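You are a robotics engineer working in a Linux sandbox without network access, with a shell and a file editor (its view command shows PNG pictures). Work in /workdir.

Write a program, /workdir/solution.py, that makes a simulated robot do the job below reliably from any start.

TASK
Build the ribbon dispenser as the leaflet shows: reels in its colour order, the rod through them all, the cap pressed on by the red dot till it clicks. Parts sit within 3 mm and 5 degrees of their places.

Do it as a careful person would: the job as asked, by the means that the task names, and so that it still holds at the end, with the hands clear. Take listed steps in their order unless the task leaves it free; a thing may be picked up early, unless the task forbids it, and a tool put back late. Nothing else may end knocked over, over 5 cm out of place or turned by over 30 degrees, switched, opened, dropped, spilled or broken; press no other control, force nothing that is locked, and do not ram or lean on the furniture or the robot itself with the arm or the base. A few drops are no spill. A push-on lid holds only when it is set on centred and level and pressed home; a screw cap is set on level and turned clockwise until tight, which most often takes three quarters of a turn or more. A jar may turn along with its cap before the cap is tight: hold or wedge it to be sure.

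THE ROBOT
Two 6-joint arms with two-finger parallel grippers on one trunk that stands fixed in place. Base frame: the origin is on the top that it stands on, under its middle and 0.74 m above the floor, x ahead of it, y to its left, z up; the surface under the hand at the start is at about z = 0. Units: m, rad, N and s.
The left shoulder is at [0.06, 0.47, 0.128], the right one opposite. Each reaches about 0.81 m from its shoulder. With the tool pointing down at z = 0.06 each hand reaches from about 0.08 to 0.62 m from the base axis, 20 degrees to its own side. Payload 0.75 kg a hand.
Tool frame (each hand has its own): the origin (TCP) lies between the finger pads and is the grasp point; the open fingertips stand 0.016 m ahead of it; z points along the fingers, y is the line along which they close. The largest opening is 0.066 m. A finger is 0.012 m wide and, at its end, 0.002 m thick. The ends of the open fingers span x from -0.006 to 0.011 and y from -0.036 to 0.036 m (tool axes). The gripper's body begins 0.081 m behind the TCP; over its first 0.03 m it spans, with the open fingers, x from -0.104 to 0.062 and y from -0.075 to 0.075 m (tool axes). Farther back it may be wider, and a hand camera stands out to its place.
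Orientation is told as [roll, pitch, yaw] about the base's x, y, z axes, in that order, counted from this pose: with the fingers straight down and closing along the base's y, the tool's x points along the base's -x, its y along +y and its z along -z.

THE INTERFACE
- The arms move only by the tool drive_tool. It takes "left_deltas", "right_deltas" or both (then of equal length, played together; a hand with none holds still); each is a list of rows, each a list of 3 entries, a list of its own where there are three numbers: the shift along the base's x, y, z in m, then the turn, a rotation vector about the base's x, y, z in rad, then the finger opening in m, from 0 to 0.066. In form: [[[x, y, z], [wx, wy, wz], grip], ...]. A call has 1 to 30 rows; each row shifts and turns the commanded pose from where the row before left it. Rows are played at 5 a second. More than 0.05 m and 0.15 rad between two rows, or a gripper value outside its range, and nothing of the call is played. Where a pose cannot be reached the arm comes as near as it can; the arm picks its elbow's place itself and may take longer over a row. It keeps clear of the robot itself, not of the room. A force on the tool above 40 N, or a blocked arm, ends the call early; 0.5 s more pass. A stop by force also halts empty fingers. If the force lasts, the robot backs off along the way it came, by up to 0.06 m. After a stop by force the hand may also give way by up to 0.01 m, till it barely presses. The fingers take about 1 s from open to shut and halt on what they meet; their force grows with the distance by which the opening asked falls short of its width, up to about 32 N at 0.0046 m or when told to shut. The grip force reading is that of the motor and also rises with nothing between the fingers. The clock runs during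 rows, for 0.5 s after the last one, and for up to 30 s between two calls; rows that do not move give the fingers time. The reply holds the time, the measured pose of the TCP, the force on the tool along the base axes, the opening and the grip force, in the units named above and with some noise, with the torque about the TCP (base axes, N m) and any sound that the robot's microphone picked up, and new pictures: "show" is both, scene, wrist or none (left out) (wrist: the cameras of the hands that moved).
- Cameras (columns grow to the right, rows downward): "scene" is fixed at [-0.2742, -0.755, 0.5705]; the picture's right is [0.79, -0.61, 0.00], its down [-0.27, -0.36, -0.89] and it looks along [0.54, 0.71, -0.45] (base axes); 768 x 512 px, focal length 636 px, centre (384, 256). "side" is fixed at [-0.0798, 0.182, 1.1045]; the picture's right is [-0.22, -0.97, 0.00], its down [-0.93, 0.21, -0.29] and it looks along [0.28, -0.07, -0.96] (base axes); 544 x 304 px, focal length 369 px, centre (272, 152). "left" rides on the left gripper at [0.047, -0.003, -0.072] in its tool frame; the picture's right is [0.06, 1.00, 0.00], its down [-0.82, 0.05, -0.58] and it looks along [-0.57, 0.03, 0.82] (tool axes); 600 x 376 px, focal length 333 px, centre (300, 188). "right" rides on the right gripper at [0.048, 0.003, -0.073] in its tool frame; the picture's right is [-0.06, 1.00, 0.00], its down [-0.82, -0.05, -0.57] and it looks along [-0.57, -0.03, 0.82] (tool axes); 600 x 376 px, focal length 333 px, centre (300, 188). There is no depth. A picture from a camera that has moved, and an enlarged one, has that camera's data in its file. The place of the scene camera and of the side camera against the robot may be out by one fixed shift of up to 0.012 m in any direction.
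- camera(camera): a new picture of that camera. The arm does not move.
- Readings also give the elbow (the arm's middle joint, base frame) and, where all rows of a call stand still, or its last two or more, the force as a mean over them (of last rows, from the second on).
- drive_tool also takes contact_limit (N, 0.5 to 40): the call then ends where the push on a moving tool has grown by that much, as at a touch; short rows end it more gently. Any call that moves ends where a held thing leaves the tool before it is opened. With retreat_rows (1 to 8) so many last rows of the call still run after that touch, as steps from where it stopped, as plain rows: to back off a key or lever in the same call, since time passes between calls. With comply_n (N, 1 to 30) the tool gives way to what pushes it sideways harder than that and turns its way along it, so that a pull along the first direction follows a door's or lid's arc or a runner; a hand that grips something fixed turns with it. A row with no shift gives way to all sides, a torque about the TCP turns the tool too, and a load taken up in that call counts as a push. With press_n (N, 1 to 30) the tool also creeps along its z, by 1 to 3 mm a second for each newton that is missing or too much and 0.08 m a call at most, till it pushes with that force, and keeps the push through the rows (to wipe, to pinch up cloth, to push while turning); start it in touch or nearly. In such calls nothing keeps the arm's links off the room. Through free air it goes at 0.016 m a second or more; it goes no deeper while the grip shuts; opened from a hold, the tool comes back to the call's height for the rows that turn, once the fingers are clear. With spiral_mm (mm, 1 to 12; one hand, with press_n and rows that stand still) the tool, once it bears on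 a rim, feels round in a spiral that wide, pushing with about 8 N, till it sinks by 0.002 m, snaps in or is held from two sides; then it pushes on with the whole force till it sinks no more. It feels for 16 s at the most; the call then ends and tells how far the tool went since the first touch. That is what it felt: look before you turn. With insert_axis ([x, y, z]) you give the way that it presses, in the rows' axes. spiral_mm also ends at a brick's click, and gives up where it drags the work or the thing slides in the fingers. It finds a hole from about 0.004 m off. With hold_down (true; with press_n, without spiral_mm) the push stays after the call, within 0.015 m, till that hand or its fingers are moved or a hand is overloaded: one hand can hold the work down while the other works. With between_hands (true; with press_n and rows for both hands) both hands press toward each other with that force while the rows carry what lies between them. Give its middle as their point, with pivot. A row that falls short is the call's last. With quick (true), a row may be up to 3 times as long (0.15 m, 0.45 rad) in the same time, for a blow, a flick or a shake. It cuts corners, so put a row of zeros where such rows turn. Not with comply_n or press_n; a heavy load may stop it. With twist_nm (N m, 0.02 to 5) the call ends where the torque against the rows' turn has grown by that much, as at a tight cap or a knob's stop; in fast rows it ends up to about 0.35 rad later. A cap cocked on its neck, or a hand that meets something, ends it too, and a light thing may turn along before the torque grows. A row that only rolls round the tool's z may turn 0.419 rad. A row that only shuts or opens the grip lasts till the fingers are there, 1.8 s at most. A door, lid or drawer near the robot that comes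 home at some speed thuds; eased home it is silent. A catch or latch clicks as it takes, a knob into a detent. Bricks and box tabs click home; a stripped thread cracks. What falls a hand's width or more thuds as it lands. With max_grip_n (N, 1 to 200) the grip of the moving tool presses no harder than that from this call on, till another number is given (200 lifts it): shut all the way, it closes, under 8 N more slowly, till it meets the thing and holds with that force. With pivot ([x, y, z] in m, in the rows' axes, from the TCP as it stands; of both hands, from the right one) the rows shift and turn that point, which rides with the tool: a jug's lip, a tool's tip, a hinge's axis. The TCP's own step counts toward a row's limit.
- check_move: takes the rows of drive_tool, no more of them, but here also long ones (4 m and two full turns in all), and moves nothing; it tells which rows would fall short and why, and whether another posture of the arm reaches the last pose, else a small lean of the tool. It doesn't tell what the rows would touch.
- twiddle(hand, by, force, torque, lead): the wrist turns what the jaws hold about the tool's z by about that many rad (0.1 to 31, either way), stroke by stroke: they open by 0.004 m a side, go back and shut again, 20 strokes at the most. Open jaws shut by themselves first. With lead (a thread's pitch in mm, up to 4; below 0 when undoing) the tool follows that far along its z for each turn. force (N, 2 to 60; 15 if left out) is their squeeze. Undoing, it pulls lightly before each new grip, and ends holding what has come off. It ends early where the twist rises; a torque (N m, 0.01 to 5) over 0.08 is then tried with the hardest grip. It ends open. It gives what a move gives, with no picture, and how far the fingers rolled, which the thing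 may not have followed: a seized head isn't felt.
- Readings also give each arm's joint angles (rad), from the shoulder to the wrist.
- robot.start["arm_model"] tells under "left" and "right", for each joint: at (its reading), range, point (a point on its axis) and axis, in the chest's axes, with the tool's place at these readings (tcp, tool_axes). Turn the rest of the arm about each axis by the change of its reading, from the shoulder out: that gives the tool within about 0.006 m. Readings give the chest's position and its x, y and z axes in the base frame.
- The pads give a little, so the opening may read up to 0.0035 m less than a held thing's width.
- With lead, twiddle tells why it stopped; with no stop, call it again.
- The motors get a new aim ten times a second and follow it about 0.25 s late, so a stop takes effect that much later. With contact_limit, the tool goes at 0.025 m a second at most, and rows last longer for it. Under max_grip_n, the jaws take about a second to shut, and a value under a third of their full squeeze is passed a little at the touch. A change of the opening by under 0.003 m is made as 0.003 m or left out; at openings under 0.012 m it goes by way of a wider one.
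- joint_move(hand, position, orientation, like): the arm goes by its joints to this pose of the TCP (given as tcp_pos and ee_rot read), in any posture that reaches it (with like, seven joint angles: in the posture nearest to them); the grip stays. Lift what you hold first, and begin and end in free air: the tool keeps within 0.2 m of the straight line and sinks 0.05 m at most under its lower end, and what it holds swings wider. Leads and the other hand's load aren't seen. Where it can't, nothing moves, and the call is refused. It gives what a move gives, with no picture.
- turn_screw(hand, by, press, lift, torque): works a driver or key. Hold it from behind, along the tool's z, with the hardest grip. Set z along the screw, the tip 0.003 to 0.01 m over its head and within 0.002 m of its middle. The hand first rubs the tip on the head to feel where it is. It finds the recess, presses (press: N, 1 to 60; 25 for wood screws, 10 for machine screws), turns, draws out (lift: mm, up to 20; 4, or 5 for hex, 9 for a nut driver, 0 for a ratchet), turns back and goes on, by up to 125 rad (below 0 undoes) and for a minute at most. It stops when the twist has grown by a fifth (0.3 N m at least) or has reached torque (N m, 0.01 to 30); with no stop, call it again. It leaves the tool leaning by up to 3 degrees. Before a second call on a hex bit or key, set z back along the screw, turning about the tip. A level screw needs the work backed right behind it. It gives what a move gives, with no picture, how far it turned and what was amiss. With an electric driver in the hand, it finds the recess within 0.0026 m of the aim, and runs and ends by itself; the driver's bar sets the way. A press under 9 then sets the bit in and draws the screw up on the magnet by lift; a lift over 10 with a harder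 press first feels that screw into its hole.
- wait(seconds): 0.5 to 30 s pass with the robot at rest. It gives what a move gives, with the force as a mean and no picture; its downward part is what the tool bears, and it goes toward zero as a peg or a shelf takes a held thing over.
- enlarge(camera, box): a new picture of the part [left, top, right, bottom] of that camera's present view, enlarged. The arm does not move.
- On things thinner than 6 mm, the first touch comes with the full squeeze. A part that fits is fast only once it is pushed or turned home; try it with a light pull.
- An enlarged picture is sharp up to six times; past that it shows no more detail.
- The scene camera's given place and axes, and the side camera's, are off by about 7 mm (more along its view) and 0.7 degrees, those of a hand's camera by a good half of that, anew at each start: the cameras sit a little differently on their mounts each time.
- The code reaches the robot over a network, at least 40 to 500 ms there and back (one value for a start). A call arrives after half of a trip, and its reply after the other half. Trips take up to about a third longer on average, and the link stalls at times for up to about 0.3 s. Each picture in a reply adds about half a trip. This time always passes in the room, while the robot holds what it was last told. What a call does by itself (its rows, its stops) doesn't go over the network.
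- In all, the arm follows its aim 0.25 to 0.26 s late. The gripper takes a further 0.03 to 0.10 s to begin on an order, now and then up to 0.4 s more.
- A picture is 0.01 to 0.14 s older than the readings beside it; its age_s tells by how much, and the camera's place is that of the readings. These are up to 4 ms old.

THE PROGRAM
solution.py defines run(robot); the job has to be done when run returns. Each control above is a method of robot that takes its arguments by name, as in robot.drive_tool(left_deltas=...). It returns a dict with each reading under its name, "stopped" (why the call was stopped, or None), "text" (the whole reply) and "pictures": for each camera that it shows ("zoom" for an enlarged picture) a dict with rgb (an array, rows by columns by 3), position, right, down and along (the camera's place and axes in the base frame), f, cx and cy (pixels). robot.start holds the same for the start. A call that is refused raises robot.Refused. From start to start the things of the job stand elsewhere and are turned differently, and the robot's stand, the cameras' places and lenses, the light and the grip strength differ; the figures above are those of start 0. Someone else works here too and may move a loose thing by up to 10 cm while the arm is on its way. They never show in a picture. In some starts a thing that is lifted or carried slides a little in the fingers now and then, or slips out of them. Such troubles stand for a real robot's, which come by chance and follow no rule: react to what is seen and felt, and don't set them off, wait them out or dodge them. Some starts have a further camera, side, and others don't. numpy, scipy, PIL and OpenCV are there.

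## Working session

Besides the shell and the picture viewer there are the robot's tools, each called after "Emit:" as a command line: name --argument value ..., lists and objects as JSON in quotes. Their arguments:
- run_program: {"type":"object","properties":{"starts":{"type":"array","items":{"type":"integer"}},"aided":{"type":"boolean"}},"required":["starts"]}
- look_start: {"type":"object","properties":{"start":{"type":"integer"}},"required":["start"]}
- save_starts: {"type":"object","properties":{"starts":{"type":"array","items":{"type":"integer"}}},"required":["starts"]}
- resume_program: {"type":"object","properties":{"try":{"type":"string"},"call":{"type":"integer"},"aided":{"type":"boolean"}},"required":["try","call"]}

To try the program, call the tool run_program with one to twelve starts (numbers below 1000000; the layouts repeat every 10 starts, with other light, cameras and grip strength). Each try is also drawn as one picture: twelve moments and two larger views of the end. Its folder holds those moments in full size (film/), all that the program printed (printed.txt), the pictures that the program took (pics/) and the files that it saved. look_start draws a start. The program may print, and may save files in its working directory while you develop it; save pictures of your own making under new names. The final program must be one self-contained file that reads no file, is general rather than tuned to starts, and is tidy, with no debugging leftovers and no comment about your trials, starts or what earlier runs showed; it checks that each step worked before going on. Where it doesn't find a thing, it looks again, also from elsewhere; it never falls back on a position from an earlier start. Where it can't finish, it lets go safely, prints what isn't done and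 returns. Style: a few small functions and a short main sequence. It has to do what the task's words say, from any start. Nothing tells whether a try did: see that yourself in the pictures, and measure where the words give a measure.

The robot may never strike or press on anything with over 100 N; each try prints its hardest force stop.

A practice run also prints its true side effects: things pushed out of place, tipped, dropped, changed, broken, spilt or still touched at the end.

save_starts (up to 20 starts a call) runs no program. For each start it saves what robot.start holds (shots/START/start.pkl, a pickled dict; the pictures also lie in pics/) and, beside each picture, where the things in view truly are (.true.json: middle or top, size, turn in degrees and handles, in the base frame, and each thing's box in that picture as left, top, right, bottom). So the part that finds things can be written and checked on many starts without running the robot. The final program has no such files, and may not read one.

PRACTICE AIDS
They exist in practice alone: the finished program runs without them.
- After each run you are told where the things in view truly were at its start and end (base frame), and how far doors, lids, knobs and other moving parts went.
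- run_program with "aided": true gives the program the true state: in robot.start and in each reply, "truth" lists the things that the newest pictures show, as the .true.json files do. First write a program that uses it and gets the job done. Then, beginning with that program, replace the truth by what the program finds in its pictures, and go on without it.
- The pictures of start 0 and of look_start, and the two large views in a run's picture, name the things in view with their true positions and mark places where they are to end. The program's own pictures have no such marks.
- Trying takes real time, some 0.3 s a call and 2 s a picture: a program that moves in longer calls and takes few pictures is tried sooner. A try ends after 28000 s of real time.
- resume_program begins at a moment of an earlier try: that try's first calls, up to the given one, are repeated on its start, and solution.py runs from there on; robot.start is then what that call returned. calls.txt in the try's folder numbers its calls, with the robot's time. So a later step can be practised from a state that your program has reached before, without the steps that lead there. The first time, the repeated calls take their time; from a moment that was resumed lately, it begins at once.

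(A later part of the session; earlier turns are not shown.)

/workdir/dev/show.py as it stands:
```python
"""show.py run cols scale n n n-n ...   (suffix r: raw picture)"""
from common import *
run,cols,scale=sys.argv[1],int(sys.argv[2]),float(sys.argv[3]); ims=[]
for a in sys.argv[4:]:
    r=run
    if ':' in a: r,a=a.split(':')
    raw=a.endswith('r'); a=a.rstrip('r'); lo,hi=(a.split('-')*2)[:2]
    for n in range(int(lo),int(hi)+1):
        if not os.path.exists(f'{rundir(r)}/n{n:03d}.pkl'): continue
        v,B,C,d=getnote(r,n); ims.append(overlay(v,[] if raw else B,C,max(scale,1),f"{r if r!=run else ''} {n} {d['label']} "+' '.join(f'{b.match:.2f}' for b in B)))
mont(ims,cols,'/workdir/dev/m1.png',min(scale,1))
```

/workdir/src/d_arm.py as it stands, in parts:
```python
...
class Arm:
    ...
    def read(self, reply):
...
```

View /workdir/runs/045_start7000/film.png

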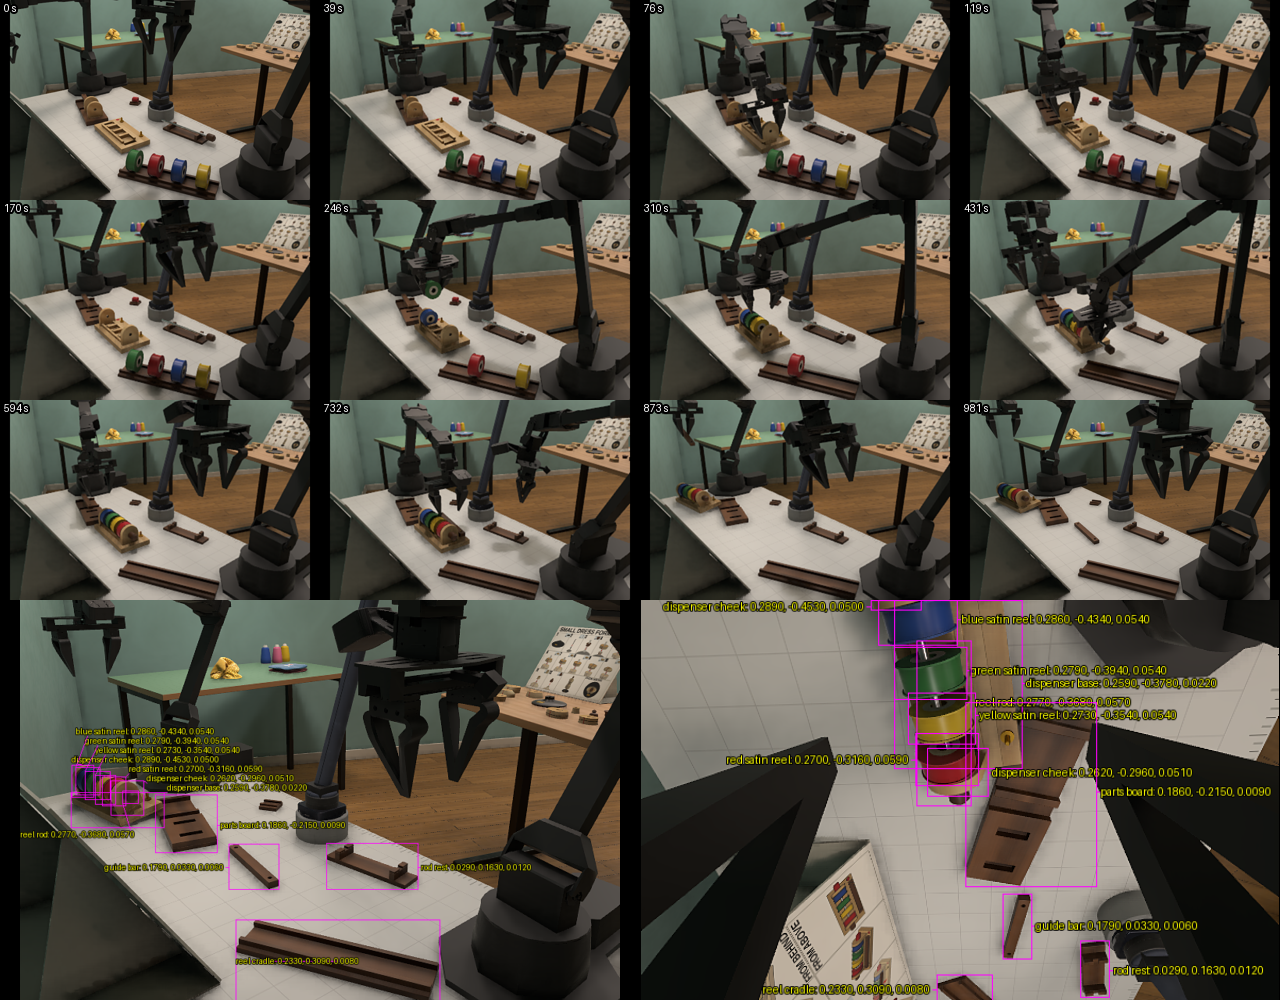

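```bash
cd /workdir; for s in 7606 7707; do echo == $s; sed -n '/STEP 9/,$p' runs/045_start$s/log.txt | grep -E 'hold|grip|helper|enter|lower|placed|TROUBLE' | cut -c1-190; done; python3 - <<'E'
import glob,re,collections
c=collections.defaultdict(list)
for f in sorted(glob.glob('runs/0[34]*/log.txt')):
    if int(f[5:8])<33: continue
    s=open(f).read()
    if 'STEP 9' not in s or 'entered guide' not in s: continue
    a=s[s.index('STEP 9'):]
    st=int(f.split('start')[1].split('/')[0])
    c[st%10].append(f"{f[5:8]}:{st}:{a.count('entered guide')}"+('!' if 'not in its place' in a else ''))
for k in sorted(c): print(k,' '.join(c[k]))
E
python3 dev/show.py 045_start7000 2 1 171 172 173 174 181 182
```

```text
== 7606
[c350 t604 p73] helper left 45 [ -9.82 235.07 170.19]
[c354 t610 p76] hold (0, 0, 13.5) 5 0 margin 10
[c361 t628 p78] grip 16.9 [-0.38 -0.01  0.52  0.07 -0.07  0.2 ]
[c398 t697 p88] enter guide bar [-1.02  0.82 15.69  0.06  0.71 -0.24] [-0.3 -3.1  3.7]
[c400 t697 p99] entered guide bar [-1.42  0.57 16.57 -0.21  1.18 -0.2 ] in hand [  0.11   0.01  12.26 179.99   0.43   1.78]
[c413 t728 p102] enter guide bar [ 0.04  0.68 14.86  0.07  0.49 -0.09] [-1.  -3.9  3.9]
[c415 t728 p103] entered guide bar [-0.8   0.54 17.39  0.82  0.62  0.14] in hand [ -0.1   -0.02  11.8  179.95   0.51   3.81]
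[c424 t741 p104] enter guide bar [-1.21  0.83 16.57  0.4   1.48 -0.04] [ -2.  -17.5   1.8]
[c426 t741 p105] entered guide bar [-1.36  0.45 16.82  0.07  0.79 -0.11] in hand [  0.55   0.01  12.03 179.96   0.46   3.55]
[c444 t770 p109] enter guide bar [ 0.02 -0.66  9.87  0.12 -0.47 -0.26] [ 0.1 10.9  5.7]
[c446 t770 p112] entered guide bar [ 0.19 -0.41 11.47  1.1   3.42 -0.18] in hand [  1.74  -0.06  10.52 179.06   0.8   17.91]
[c457 t790 p113] enter guide bar [-0.56 -0.34 13.93  0.21  0.42  0.46] [ -2.3 -15.6   1.9]
[c459 t790 p113] entered guide bar [-0.42  0.09 13.31 -0.13  0.91  0.35] in hand [  1.79  -0.16  10.39 178.91   1.52  18.91]
[c485 t843 p127] enter guide bar [-0.94 -0.39 19.49 -0.14  0.76 -0.7 ] [-1.2  8.8 12.9]
[c487 t843 p137] entered guide bar [-2.76 -0.97 18.56  0.52 -0.58 -0.9 ] in hand [  0.61  -0.14  10.19 179.11   1.06  17.14]
[c519 t913 p149] enter guide bar [-2.14 -0.06 15.82 -0.02  2.03 -0.06] [-0.2  8.5  9.7]
[c521 t913 p159] entered guide bar [-1.49 -1.   16.31  0.23 -0.76  0.25] in hand [  1.45   0.06  11.04 179.59   0.31  11.68]
[c546 t990 p190] enter guide bar [ 0.14 -0.15 11.76  0.06 -0.8  -0.06] [-0.5 -2.7  1.3]
[c548 t990 p193] entered guide bar [-1.4  -0.22 11.82  0.6   0.98 -0.04] in hand [  1.61   0.04  10.88 179.24   0.27  16.23]
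[c549 t995 p193] TROUBLE guide bar the guide bar does not go in
[c574 t1041 p207] enter guide bar [-0.5  -1.7  14.03  0.1   0.24  0.32] [-3.6 -3.  10.9]
[c576 t1041 p210] entered guide bar [-1.56 -1.33  8.88 -0.12  1.42  1.04] in hand [  1.62   0.02  10.83 179.15   0.3   17.3 ]
[c577 t1047 p210] lower [-0.76 -0.99  9.76 -0.08  0.45  0.73] [ -2.7 -14.4  -0.6]
[c578 t1049 p210] lower [-1.15 -1.01 10.06 -0.08  0.45  0.61] [-2.1  5.6  5.8]
[c579 t1051 p210] lower [-1.48 -0.8  10.03  0.14  0.64  0.37] [ -3.8 -20.6  -1.2]
[c580 t1053 p210] lower [-1.46 -1.24  9.08  0.13  0.92  0.67] [-0.2 13.7  7.5]
[c590 t1068 p211] placed guide bar 0.91 [-0.33 -0.88  0.45 -1.55  0.03  0.02]
== 7707
[c375 t763 p95] helper left 45 [  6.03 117.95 170.46]
[c380 t771 p99] hold (0, 0, 13.5) 5 0 margin 10
[c389 t794 p100] grip 16.8 [ 1.04 -0.26 -0.28 -0.17  0.08  0.15]
[c409 t873 p144] enter guide bar [-0.26 -0.55 13.73  0.15  0.68  0.09] [-0.3 -1.2  4.3]
[c411 t873 p147] entered guide bar [-1.08 -0.2  12.89 -0.11 -0.07  0.15] in hand [   1.25    0.09   15.26 -179.75   -0.54    9.23]
[c422 t924 p181] enter guide bar [-1.49  1.17 11.95  0.27  0.39  0.28] [1.3 2.2 1.9]
[c424 t924 p184] entered guide bar [-0.57  0.43 13.08  0.54  0.46  0.23] in hand [   2.01    0.08   14.96 -179.81   -0.51    8.04]
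[c440 t984 p216] enter guide bar [-0.21  0.08 11.6   0.01  0.77  0.01] [-0.6 -2.4  3.5]
[c442 t984 p219] entered guide bar [ 0.99 -0.68 12.52  0.26  0.34 -0.08] in hand [   1.57    0.08   14.94 -179.81   -0.51    8.24]
[c457 t1032 p241] enter guide bar [-0.62  0.57  8.95  0.18 -0.4  -0.18] [ 0.6  2.5 -1.1]
[c459 t1032 p244] entered guide bar [-0.8  -0.22 10.23  0.27 -1.44 -0.34] in hand [   2.04    0.08   14.92 -179.84   -0.46    7.37]
[c460 t1038 p244] lower [-0.97 -0.16  9.94 -0.04  0.26 -0.2 ] [-0.2  3.   3.2]
[c461 t1040 p244] lower [-1.03 -0.15  9.45  0.07  0.38 -0.14] [0.9 4.6 3.1]
[c462 t1042 p244] lower [-1.23 -0.    7.25  0.06  0.38 -0.18] [2.  4.5 2.7]
[c467 t1049 p257] placed guide bar 0.87 [-0.01 -0.94  5.99  1.54 -4.21 -0.29]
[c473 t1072 p269] placed guide bar 0.94 [-0.02 -1.57  6.77  2.01 -4.81 -0.86]
[c473 t1072 p269] TROUBLE guide bar the guide bar is not in its place
[c478 t1092 p269] hold (0, 0, 13.5) 5 0 margin 10
[c492 t1120 p269] grip 17.0 [ 1.8  -3.03  1.45  0.04  0.17  0.95]
[c508 t1156 p281] enter guide bar [ 0.09 -0.07  9.55  0.03  0.23 -0.19] [-2.1 -7.4 -2.1]
[c510 t1156 p282] entered guide bar [-0.01 -1.26 10.28 -0.38 -1.57 -0.82] in hand [  1.98   0.01  21.07 179.98   0.78   2.05]
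[c511 t1160 p282] lower [-0.71 -0.26  6.81 -0.04  0.28 -0.06] [2.8 7.7 1.4]
[c516 t1167 p283] placed guide bar 0.87 [ 0.36 -0.72  0.04  1.66  0.29 -0.19]
0 033:110:4 037:300:1 038:410:2 041:400:1 045:7000:2!
1 034:111:1 037:301:1 040:511:1 045:7101:1
2 033:112:1! 034:112:1 034:122:1 037:302:1 038:612:2 045:7202:1
3 033:213:2 034:123:3 034:213:1 037:303:1 038:713:3 045:7303:1
4 033:104:1 034:124:1 037:304:1 038:814:1 045:7404:1
5 034:115:1 037:305:3 038:5425:1 038:915:1 045:7505:1
6 033:106:1 037:306:1 038:1016:1 045:7606:9
7 033:117:2 037:307:1 038:2117:1 045:7707:5!
8 033:108:5 033:118:2 033:128:4 034:128:1 034:138:4 036:8:1 037:308:1 038:3218:2 038:6538:1 045:7808:1
9 033:119:2 036:9:1 037:309:1 038:4319:1 045:7909:1
```

View /workdir/dev/m1.png

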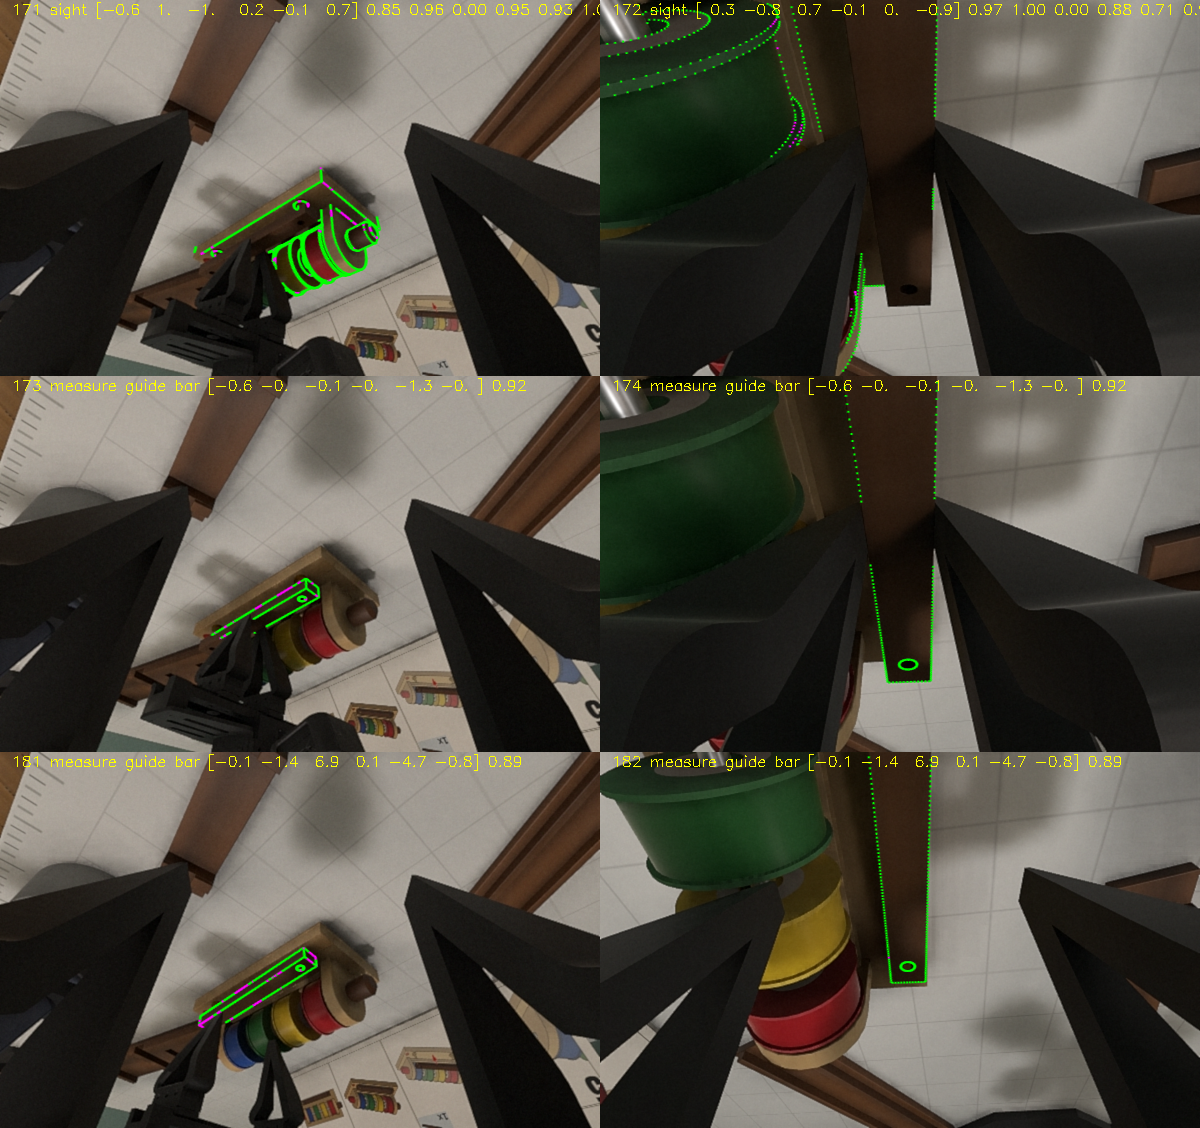

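```bash
cd /workdir && cp -r src src_v25 2>/dev/null; wc -l src/*.py && cat src/g_job.py
```

```text
  146 src/a_geom.py
   88 src/b_shapes.py
  150 src/c_fit.py
  152 src/d_arm.py
   82 src/e_see.py
  182 src/f_bench.py
  568 src/g_job.py
 1368 total


# ---------------------------------------------------------------- getting about

def tool_pose(place, yaw=0.0, lean=0.0):
    """Fingers down, leaning away from the camera; at yaw 0 the camera looks along x."""
    return pose(place) @ turn(Z, yaw + 180) @ turn(X, 180) @ turn(Y, -lean)


def hold_pose(arm, place, lean):
    """The tool on a part: the fingers close across the rod's line, and the camera is on the arm's own side."""
    return tool_pose(place, 180 if arm.side == "right" else 0, lean)


def lookout(arm, x, y, lean):
    """A pose high on the arm's own side, from which its camera looks down and toward the other side."""
    side = 1 if arm.side == "left" else -1
    return tool_pose((x, side * y, 290), -90 * side, lean)


def raised(at, height=135):
    return shift(z=max(0, height - at[2, 3])) @ at


def eased(arm, at):
    """The pose itself or, if that would stretch the arm out, the same one leaning toward the shoulder."""
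    for goal in (at @ turn(Y, -lean) for lean in (0, 8, 16, 24)):
        with suppress(Trouble):
            if np.all(arm.path([goal])[-1] > BENT):
                return goal
    return at


def travel(arm, goal, height=170):
    """Go up, across (high enough for a part that slides down in the fingers) and down; or straight, if it is close."""
    if gap(arm.at, goal)[0] > 25:
        corners = [arm.at, goal] if arm.at[2, 3] < height else [goal]
        arm.move(*(eased(arm, raised(corner, height)) for corner in corners))
    arm.settle(eased(arm, goal), within=2.5)


def park(arm):
    if gap(arm.at, lookout(arm, 250, 440, 0))[0] > 40:
        travel(arm, lookout(arm, 250, 440, 0))


# ---------------------------------------------------------------- looking for things

MIDDLE, OUTER, INNER, NEAR = (180, 260, -10), (240, 380, -22), (240, 250, -22), (70, 270, -22)
LOOKOUTS = [MIDDLE, INNER, NEAR, OUTER, (290, 200, -12), (110, 160, -15)]
POSTS = {"right": ((-110, 10), 210, 205, (210, 204, 197, 190)), "left": ((-45, -39), 200, 170, (45, 35, 25, 15, 5, -5))}
MAST = (-50, 0)
RESTS = {ROD: (ROD_REST, shift(-85.5, 0, 24)), BAR: (BOARD, shift(65, 0, 24))}
TUMBLES = {CHEEK: (10, 6, 5, 0, 10, 8), REEL: (12, 6, 3, 0, 6, 12), ROD: (8, 8, 0, 0, 0, 6), BAR: (8, 8, 0, 0, 0, 6)}


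def mount_camera(arm, view):
    """Find where the camera sits on the hand, from the open fingers in its picture."""
    shape, slack = finger_shape(arm.opening), (4, 4, 5, 0.4, 0.4, 0.4)
    guesses = around(arm.at, (-7, 0, 7), (-7, 0, 7), (-16, -8, 0, 8, 16), frame=view.pose)
    fingers = max((fitted([view], shape, guess, (), slack, (24, 16, 10, 5, 3)) for guess in guesses), key=merit)
    note("mount", view, [fingers], ())
    if fingers.match > 0.85:
        arm.eye, arm.mounted = inv(fingers.pose) @ view.pose, True
        view.pose = arm.at @ arm.eye


def find_base(bench, arm):
    """Find the base, then see it from two more sides, which also shows the errors of this arm."""
    bench.lost = True
    for place in LOOKOUTS:
        travel(arm, lookout(arm, *place))
        view = arm.look()
        if not arm.mounted:
            mount_camera(arm, view)
        covers = bench.covers(but=[BASE, *bench.placed()])
        base = search(view, BASE, "pale", 0, covers, (10, 10, 8, 4, 4, 8), bench.assembly())
        note("base", view, [base] if base else [], covers)
        if arm.mounted and base and base.match > 0.8 and base.seen > 200:
            bench.learn(arm, base)
            for x, lean in ((170, 5), (110, 25)):
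                travel(arm, bench.base @ hold_pose(arm, (x if arm is bench.right else -x, 10, 150), lean))
                bench.sight(arm, slack=5)
            bench.lost = False
            return
    raise Trouble("the base is not found")


def on_rest(view, part, rest, covers):
    """The part, fitted where it would lie on this rest, either way round."""
    guesses = [rest.pose @ turn(Z, yaw) @ RESTS[part.shape][1] for yaw in (0, 180)]
    return max((fitted([view], part.shape, guess, covers, (3, 1.5, 0.3, 1, 0.2, 1)) for guess in guesses), key=merit)


def facing_right(at):
    return at @ turn(Z, 180) if at[1, 0] > 0 else at


def recognise(bench, view, part):
    """The pose of a loose part, if the picture shows it."""
    covers = bench.covers(but=[part])
    if part.shape in RESTS:
        rest = search(view, RESTS[part.shape][0], "dark", 0, covers)
        note("rest", view, [rest] if rest else [], covers)
        body = on_rest(view, part, rest, covers) if rest and rest.match > 0.8 else None
    else:
        body = search(view, part.shape, part.colour, part.heights[0], covers, solid=0.3 if part.shape is REEL else 0.68)
    note(part.name, view, [body] if body else [], covers)
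    if not body or body.match < 0.7 or body.seen < 25:
        return None
    return body.pose if part is bench.rod else facing_right(body.pose)


def find(bench, arm, part):
    """Look from one place after another for the part, and for others like it."""
    first = NEAR if part in (bench.rod, bench.cap) else OUTER
    places = sorted(LOOKOUTS, key=lambda place: place != first)
    for _ in places:
        travel(arm, lookout(arm, *places[part.searches % len(places)]))
        part.searches += 1
        view = arm.look()
        for other in bench.parts:
            if other.shape is part.shape and bench.where(other) is None:
                other.pose = recognise(bench, view, other)
        if part.pose is not None:
            return
    raise Trouble(f"the {part.name} is not found")


def look_closely(bench, arm, part):
    """The pose of the loose part under the hand, or None if it is not there."""
    view, covers, steps, slack = arm.look(), bench.covers(but=[part]), (-10, -5, 0, 5, 10), (5, 5, 3, 1, 1, 4)
    if part is bench.rod:
        rest = best_fit([view], ROD_REST, around(part.pose @ inv(RESTS[ROD][1]), steps, steps), bench.covers(), slack)
        note("pick rest", view, [rest], bench.covers())
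        body = on_rest(view, part, rest, covers)
    else:
        yaws = (0, -30, 30, -60, 60, 90) if part is bench.cap else (0,)
        guesses = [guess for yaw in yaws for guess in around(facing_right(part.pose @ turn(Z, yaw)), steps, steps,
                                                             np.subtract(part.heights, part.pose[2, 3]))]
        body = best_fit([view], part.shape, guesses, covers, slack)
    if body.match < 0.8 and part.shape in TUMBLES:
        rival = scatter_fit(view, part.shape, part.pose, covers, TUMBLES[part.shape])
        say("   scatter", body.match, rival.match, merit(rival) / max(merit(body), 0.01))
        body = rival if rival.match > max(0.78, body.match + 0.15) else body
    note(f"pick {part.name} {tw(inv(part.pose) @ body.pose).round(1)} z {body.pose[2, 3]:.1f}", view, [body], covers)
    mistaken = any(colour_evidence(view, colour, covers)[silhouette(view, [body])].sum() > 0
                   for colour in REEL_ORDER if part.shape is REEL and colour != part.colour)
    return body.pose if body.match > 0.7 and not mistaken else None


def post_helper(bench, arm):
    """Have this hand's camera watch from aside: the far end of a long part is hard to judge from the hand on it."""
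    target, distance, height, yaws = POSTS[arm.side]
    for yaw in yaws if bench.helper is None else ():
        goal = bench.base @ shift(*target) @ turn(Z, yaw) @ tool_pose((-distance, 0, height), 0, 10)
        if np.linalg.norm(goal[:2, 3] - MAST) > 130 and arm.reaches(goal):
            travel(arm, goal)
            say("helper", arm.side, yaw, goal[:3, 3])
            bench.helper = arm
            return


# ---------------------------------------------------------------- handling

NUDGES = [(0, 0), (0, 0), (0.7, 0), (-0.7, 0), (0, 0.7), (0, -0.7), (1.4, 0), (-1.4, 0)]


def nearby(arm, at, margin):
    """The pose moved by this margin toward the shoulder, away from it, and toward the trunk."""
    outward = unit((at[:3, 3] - arm.pivots[0]) * [1, 1, 0])
    return [pose(margin * sense) @ at for sense in (-outward, outward, -X)]


def upright(tool):
    """Whether the hand and its camera stay clear of what stands round the fingers."""
    return -14 < np.degrees(np.arcsin(-tool[2, 0])) < 37


def choose_hold(bench, arm, part):
    """The tool's pose on the part and in the room, such that the arm reaches both the part and its seat."""
    for margin, (place, lean, roll) in itertools.product((10, 4, 0), part.holds):
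        hold = hold_pose(arm, place, lean)
        grasp, seat = part.pose @ turn(X, roll) @ hold, bench.base @ part.seat
        ends = [end for at in (grasp, seat @ shift(*part.clear) @ hold, seat @ hold) for end in nearby(arm, at, margin)]
        above = grasp @ shift(z=-60)
        if upright(grasp) and arm.reaches(raised(above), above, grasp, raised(grasp), *ends):
            say("hold", place, lean, roll, "margin", margin)
            return hold, grasp
    part.pose = None
    raise Trouble(f"the {part.name} is out of reach")


def approach(bench, arm, part):
    """Bring the open hand over the part, until a close look shows it where it was thought to be."""
    arm.grip = OPEN
    for _ in range(5):
        if part.pose is None:
            find(bench, arm, part)
        hold, grasp = choose_hold(bench, arm, part)
        travel(arm, grasp @ shift(z=-60))
        expected, part.pose = part.pose, look_closely(bench, arm, part)
        if part.pose is not None and np.all(np.less(gap(expected @ hold, part.pose @ hold), (8, 5))):
            return hold, part.pose @ inv(expected) @ grasp
    raise Trouble(f"the {part.name} is not where it was seen")


def grasp_at(arm, grasp, width):
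    arm.grip = min(OPEN, width + 20)
    arm.settle(grasp @ shift(z=-40), within=1.5)
    arm.settle(grasp, pace=12)
    arm.fingers(0)
    say("grip", arm.opening, tw(inv(grasp) @ arm.at))
    if not width - 7 < arm.opening < width + 3:
        raise Trouble("the fingers did not get hold")


def pick(bench, arm, part):
    hold, grasp = approach(bench, arm, part)
    grasp_at(arm, grasp, part.width)
    part.hand, part.in_hand, part.taken = arm, inv(hold), (arm.joints, hold)
    arm.move(shift(z=55) @ arm.at, pace=8, free=False)


def back_off(arm, opening):
    arm.fingers(opening)
    arm.move(eased(arm, arm.at @ shift(z=-60)), pace=15, free=False)
    arm.grip = OPEN


def let_go(bench, part, opening):
    arm = part.hand
    part.on_base, part.hand = inv(bench.base) @ bench.where(part), None
    back_off(arm, opening)


def put_back(part, along=0):
    """Set the held part down where it was taken from, or this far along its length from there."""
    arm, (joints, hold) = part.hand, part.taken
    aside = pose(along * part.pose[:3, 0])
    goal = shift(z=3) @ aside @ arm.tool(joints) @ pose(inv(hold)[:3, 3] - part.in_hand[:3, 3])
    travel(arm, shift(z=15) @ goal @ shift(z=-40))
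    arm.settle(shift(z=15) @ goal)
    arm.move(goal, pace=5, free=False)
    part.hand, part.pose = None, aside @ part.pose
    back_off(arm, min(OPEN, part.width + 20))


def aim_for(bench, part, offset):
    """The tool's pose at which the held part has this pose, counted from its seat."""
    goal = bench.base @ part.seat @ offset @ inv(part.in_hand)
    if not upright(goal):
        raise Trouble(f"the {part.name} has turned too far in the fingers")
    pad = carry(inv(part.in_hand), PAD)
    if part.shape is REEL and np.any((pad[:, 2] < 4) & (pad[:, 0] * np.sign(part.clear[0]) < -12)):
        raise Trouble(f"the {part.name} has slid so far that the fingers would catch the cheek")
    return goal


def bring(bench, arm, part):
    """Take the part, unless it is in the hand already, and hold it clear of its seat."""
    if not part.hand:
        pick(bench, arm, part)
    travel(arm, aim_for(bench, part, shift(*part.clear)))
    bench.watch(arm)


def line_up(bench, part, offset, within):
    """Bring the held part to this pose, counted from its seat, and correct by what the cameras see."""
    for _ in range(3):
        part.hand.settle(aim_for(bench, part, offset), within=within, pace=12)
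        bench.watch(part.hand)
        miss = bench.off_seat(part) - twist(offset) / RADIANS
        say("line up", part.name, offset[:3, 3], miss, "in hand", tw(part.in_hand))
        if np.abs(miss).max() < 1.3 * within:
            return


def enter(bench, part, outward, mouth, depth, within, sway=0):
    """Start the held part into its hole, whose mouth it meets this far out from its seat.
    With a sway, it comes from one side and bears on a guide that stands at the other side of the hole."""
    arm = part.hand
    for pitch, yaw in NUDGES:
        nudge = shift(-pitch) @ turn(Y, pitch) @ turn(Z, yaw)
        line_up(bench, part, pose((mouth + 3) * outward - sway * X) @ nudge, within)
        outs = (mouth + 2, mouth - depth) if sway else (mouth - depth,)
        arm.move(*(aim_for(bench, part, pose(out * outward + sway * X) @ nudge) for out in outs), pace=3, free=False)
        say("enter", part.name, bench.off_seat(part), arm.force)
        bench.watch(arm)
        say("entered", part.name, bench.off_seat(part), "in hand", tw(part.in_hand))
        if bench.off_seat(part)[:3] @ outward < mouth - 0.4 * depth:
            return
        arm.move(pose(bench.base[:3, :3] @ outward * 4) @ arm.at, free=False)
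    raise Trouble(f"the {part.name} does not go in")


def lower(bench, part, height):
    """Push the held part down its hole until it is no higher than this above its seat."""
    for extra in (1.5, 2, 4, 6):
        if bench.off_seat(part)[2] > height:
            part.hand.move(aim_for(bench, part, shift(z=height - extra)), pace=3, free=False)
            say("lower", bench.off_seat(part), part.hand.force)


def slide(bench, rod, end, lift):
    """Push the rod on in short steps, a little high so that its tip stays low. If the base goes along, draw back."""
    for attempt, (pitch, yaw) in enumerate(NUDGES[1:5]):
        start = bench.off_seat(rod)[0] - 8 * (attempt > 0)
        for x in np.linspace(start, end, int(abs(end - start) / 15) + 2):
            nudge = turn(Y, 0.3 * lift + pitch) @ turn(Z, yaw)
            rod.hand.move(aim_for(bench, rod, shift(x, 0, lift) @ nudge), pace=6)
            say("slide", x, bench.off_seat(rod), rod.hand.force)
            bench.watch(rod.hand)
            say("slid", x, bench.off_seat(rod))
            if bench.off_seat(rod)[0] < x - 5:
                say("TROUBLE snag")
                break
        else:
            return
    raise Trouble("the rod is stuck")


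def check_seat(bench, arm, part, along=3.5):
    """Look at a part that was let go; if it is not in its place, it counts as loose again."""
    released = part.on_base
    for distance in (70, 45):
        part.on_base = part.seat
        travel(arm, bench.base @ part.seat @ inv(part.in_hand) @ shift(z=-distance))
        views = bench.watch(arm)
        guesses = [*around(bench.base @ part.seat, zs=(5, 10)), bench.base @ released]
        shown = bench.measure(part, views, guesses, np.maximum(part.play, 3 * np.eye(6)[2]))
        say("placed", part.name, shown, bench.off_seat(part))
        if shown and np.all(np.abs(bench.off_seat(part)) < (along, 2.5, 2.5, 4, 4, 4)):
            part.on_base = part.seat
            return
    part.pose, part.on_base = bench.where(part) if shown else None, None
    raise Trouble(f"the {part.name} is not in its place")


# ---------------------------------------------------------------- the steps of the leaflet

def fit_cheek(bench, arm, cheek):
    if cheek.on_base is None:
        bring(bench, arm, cheek)
        line_up(bench, cheek, shift(cheek.clear[0], 0, 22), 2)
        enter(bench, cheek, Z, 10, 7, 0.7, sway=-cheek.clear[0] / 2)
        lower(bench, cheek, 0.5)
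        let_go(bench, cheek, OPEN)
    check_seat(bench, arm, cheek)


def set_reel(bench, arm, reel):
    if reel.on_base is None:
        bring(bench, arm, reel)
        line_up(bench, reel, shift(reel.clear[0] / 2, 0, 22), 2)
        enter(bench, reel, Z, 8, 7, 0.9)
        lower(bench, reel, 0.5)
        let_go(bench, reel, OPEN)
    check_seat(bench, arm, reel)


def start_rod(bench, arm, rod):
    """Thread the rod, held by its shaft, until the fingers are close to the cheek."""
    if rod.on_base is None:
        if not rod.hand:
            pick(bench, arm, rod)
        post_helper(bench, bench.other(arm))
        travel(arm, aim_for(bench, rod, shift(rod.clear[0], 0, 45)), height=100)
        bench.watch(arm)
        line_up(bench, rod, shift(*rod.clear), 1.5)
        enter(bench, rod, -X, 187, 9, 0.9)
        slide(bench, rod, -14 - inv(rod.in_hand)[0, 3], 4)
        let_go(bench, rod, 30)


def hold_knob(bench, arm, rod):
    """Take the rod by its knob, whose weight tips it about the near cheek's hole until the far cheek holds it."""
    out, hold = bench.off_seat(rod)[0], hold_pose(arm, KNOB_HOLD, 20)
    rests = [rod.seat @ shift(z=-1) @ turn(Y, -tip) @ shift(out) for tip in ((2.5, 0, 4.5) if out < -27 else (0,))]
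    rod.on_base = rests[0]
    post_helper(bench, bench.other(arm))
    travel(arm, bench.where(rod) @ hold @ shift(z=-50), height=100)
    views = bench.watch(arm)
    guesses = [guess for rest in rests for guess in around(bench.base @ rest, range(-18, 19, 6))]
    if not bench.measure(rod, views, guesses, (3, 1, 0.3, 1, 0.15, 0.7)):
        raise Trouble("the rod is not where it was left")
    say("rod", bench.off_seat(rod))
    grasp_at(arm, bench.where(rod) @ hold, 22)
    rod.hand, rod.in_hand, rod.on_base = arm, inv(arm.at) @ bench.where(rod), None


def push_rod(bench, arm, rod):
    """Push the rod by its knob through the far cheek, and keep hold of it."""
    if not rod.hand:
        hold_knob(bench, arm, rod)
    if bench.off_seat(rod)[0] < -23:
        slide(bench, rod, -33, 1)
        enter(bench, rod, -X, 27, 9, 1)
    slide(bench, rod, -0.5, 0)
    bench.helper = None


def squeeze(bench, limit):
    """Both hands bear toward each other along the rod, until the cap clicks or the push has grown to the limit.
    The last of the way is left to the hand that feels less of its own friction."""
    lines, senses = {bench.left: bench.left.at, bench.right: bench.right.at}, {bench.left: 1, bench.right: -1}
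    pushing = list(lines)
    with suppress(Trouble):
        for _ in range(60):
            loads, plans = {arm: np.linalg.norm(arm.force) for arm in pushing}, {}
            pushing = pushing if max(loads.values()) < 22 else [min(loads, key=loads.get)]
            if bench.right.clicked or min(loads.values()) > limit:
                break
            for arm, line in lines.items():
                axis, stray = np.r_[senses[arm] * bench.base[:3, 0], 0, 0, 0], way(arm.at, line)
                step = 1.4 * (arm in pushing) * axis + 0.6 * (stray - (stray @ axis) * axis)
                plans[arm] = [arm.aim + np.linalg.solve(arm.chain(arm.joints)[1], step)] * 2
            play(plans)
            say("press", *(tw(inv(bench.base @ AXIS) @ a.at)[:3] for a in lines), *(a.force @ bench.base[:3, :3] for a in lines), [a.side for a in pushing])
    play({arm: [arm.aim + share * (arm.joints + arm.sag - arm.aim) for share in (0.3, 0.6, 1, 1)] for arm in lines})


def set_on_cap(bench, arm, cap):
    """Push the cap onto the rod, against the hand that holds the knob, as hard as the two grips hold."""
    if not bench.rod.hand:
        push_rod(bench, bench.left, bench.rod)
    arm.clicked = False
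    bring(bench, arm, cap)
    enter(bench, cap, X, 14.5, 7.5, 0.8)
    squeeze(bench, 24)


def back_up(bench, arm, x):
    """Set the tips of the shut fingers on the rod's line, this far along it."""
    for lean in (30, 35, 25, 20):
        tips = AXIS @ hold_pose(arm, (x, 0, -2), lean) @ shift(2.4, 0, -16)
        if arm.reaches(bench.base @ tips @ shift(z=-50), bench.base @ tips):
            break
    say("back up", arm.side, lean)
    travel(arm, bench.base @ tips @ shift(z=-50), height=100)
    bench.watch(arm)
    arm.fingers(0)
    arm.settle(bench.base @ tips, pace=10)


def press_cap(bench, arm, cap):
    """A cap that is too stiff for the grips is pressed home between the fingertips."""
    if cap.on_base is None and not (cap.hand and arm.clicked):
        set_on_cap(bench, arm, cap)
    for part in (part for part in (cap, bench.rod) if part.hand):
        let_go(bench, part, 40)
    bench.rod.on_base = bench.rod.seat
    if not arm.clicked:
        check_seat(bench, arm, cap, along=9)
        back_up(bench, bench.left, -119)
        back_up(bench, bench.right, 123)
        squeeze(bench, 40)
        for hand in (bench.right, bench.left):
            back_off(hand, 0)
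    if not arm.clicked:
        raise Trouble("the cap did not click")
    check_seat(bench, arm, cap)


def lay_bar(bench, arm, bar):
    """The reels leave no room for the fingers further down, so the bar slides the last of the way by itself."""
    post_helper(bench, bench.other(arm))
    if bar.on_base is None:
        if not bar.hand:
            pick(bench, arm, bar)
        if arm.opening > bar.width + 0.3:
            put_back(bar, along=-90)
            raise Trouble("the guide bar was gripped askew, and now lies where the hand can stand upright")
        bring(bench, arm, bar)
        enter(bench, bar, Z, 14, 6.5, 0.8)
        lower(bench, bar, 8)
        let_go(bench, bar, 21)
    check_seat(bench, arm, bar)


# ---------------------------------------------------------------- carrying on after trouble

def withdraw(bench, part):
    """Draw the held part back along the line of its seat, if it is on that line."""
    offset, outward = bench.off_seat(part)[:3], unit(np.array(part.clear))
    left = (part.clear - offset) @ outward
    if left > 0 and np.linalg.norm(np.cross(offset, outward)) < 15:
        goal = pose(bench.base[:3, :3] @ outward * left) @ part.hand.at
        part.hand.move(eased(part.hand, goal), pace=8, free=False)


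def recover(bench, arm, part):
    """Stop pushing, and get the hand and what it holds clear."""
    for hand in (bench.left, bench.right):
        hand.relax()
    for held in (held for held in bench.parts if held.hand and held.hand.opening < 2.5):
        last = bench.where(held)
        held.on_base = inv(bench.base) @ last if bench.threaded(held) else None
        held.hand, held.pose = None, shift(*last[:2, 3], held.heights[0]) @ turn(Z, heading(last))
    if not part.hand:
        if arm.at[2, 3] < 100:
            back_off(arm, min(OPEN, max(arm.opening, part.width) + 10))
    elif part is bench.rod and inv(part.in_hand)[0, 3] < 0:
        let_go(bench, part, 40)
    elif not (part is bench.cap and arm.clicked):
        withdraw(bench, part)
        if part.shape in (REEL, CAP):
            put_back(part)


def make_room(bench, arm):
    other = bench.other(arm)
    if other is not bench.helper and not bench.threaded(bench.held(other)):
        park(other)


def prepare(bench, arm):
    """Know where the base is (an empty hand has to look for it), and get the idle hand out of the way."""
    if bench.lost or not arm.mounted:
        bench.helper, finder = None, bench.other(arm) if bench.held(arm) else arm
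        make_room(bench, finder)
        find_base(bench, finder)
    make_room(bench, arm)


def persist(bench, step, arm, part):
    """Do one step; after trouble, get clear and try again. Tells whether it is done."""
    for attempt in range(5):
        try:
            if attempt:
                recover(bench, arm, part)
            prepare(bench, arm)
            step(bench, arm, part)
            return True
        except Trouble as trouble:
            say("TROUBLE", part.name, trouble)
            print(f"Trouble with the {part.name}: {trouble}")
    return False


def clear_away(bench):
    """Set down what is still held, and take both hands out of the way."""
    for part in (part for part in bench.parts[::-1] if part.hand):
        with suppress(Trouble):
            recover(bench, part.hand, part)
            if part.hand and (part is bench.cap or bench.threaded(part)):
                let_go(bench, part, 40)
            elif part.hand:
                put_back(part)
    for arm in (bench.left, bench.right):
        with suppress(Trouble):
            if arm.at[2, 3] < 100:
                back_off(arm, min(OPEN, arm.opening + 20))
        with suppress(Trouble):
            park(arm)


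def run(robot):
    bench = Bench(robot)
    left, right = bench.left, bench.right
    steps = [*((fit_cheek, right, cheek) for cheek in bench.cheeks),
             *((set_reel, left, reel) for reel in bench.reels[::-1]),
             (start_rod, left, bench.rod), (push_rod, left, bench.rod),
             (press_cap, right, bench.cap), (lay_bar, right, bench.bar)]
    while steps and persist(bench, *steps[0]):
        steps.pop(0)
    clear_away(bench)
    print("Not done: " + ", ".join(dict.fromkeys(part.name for _, _, part in steps)) if steps else "Done.")
```

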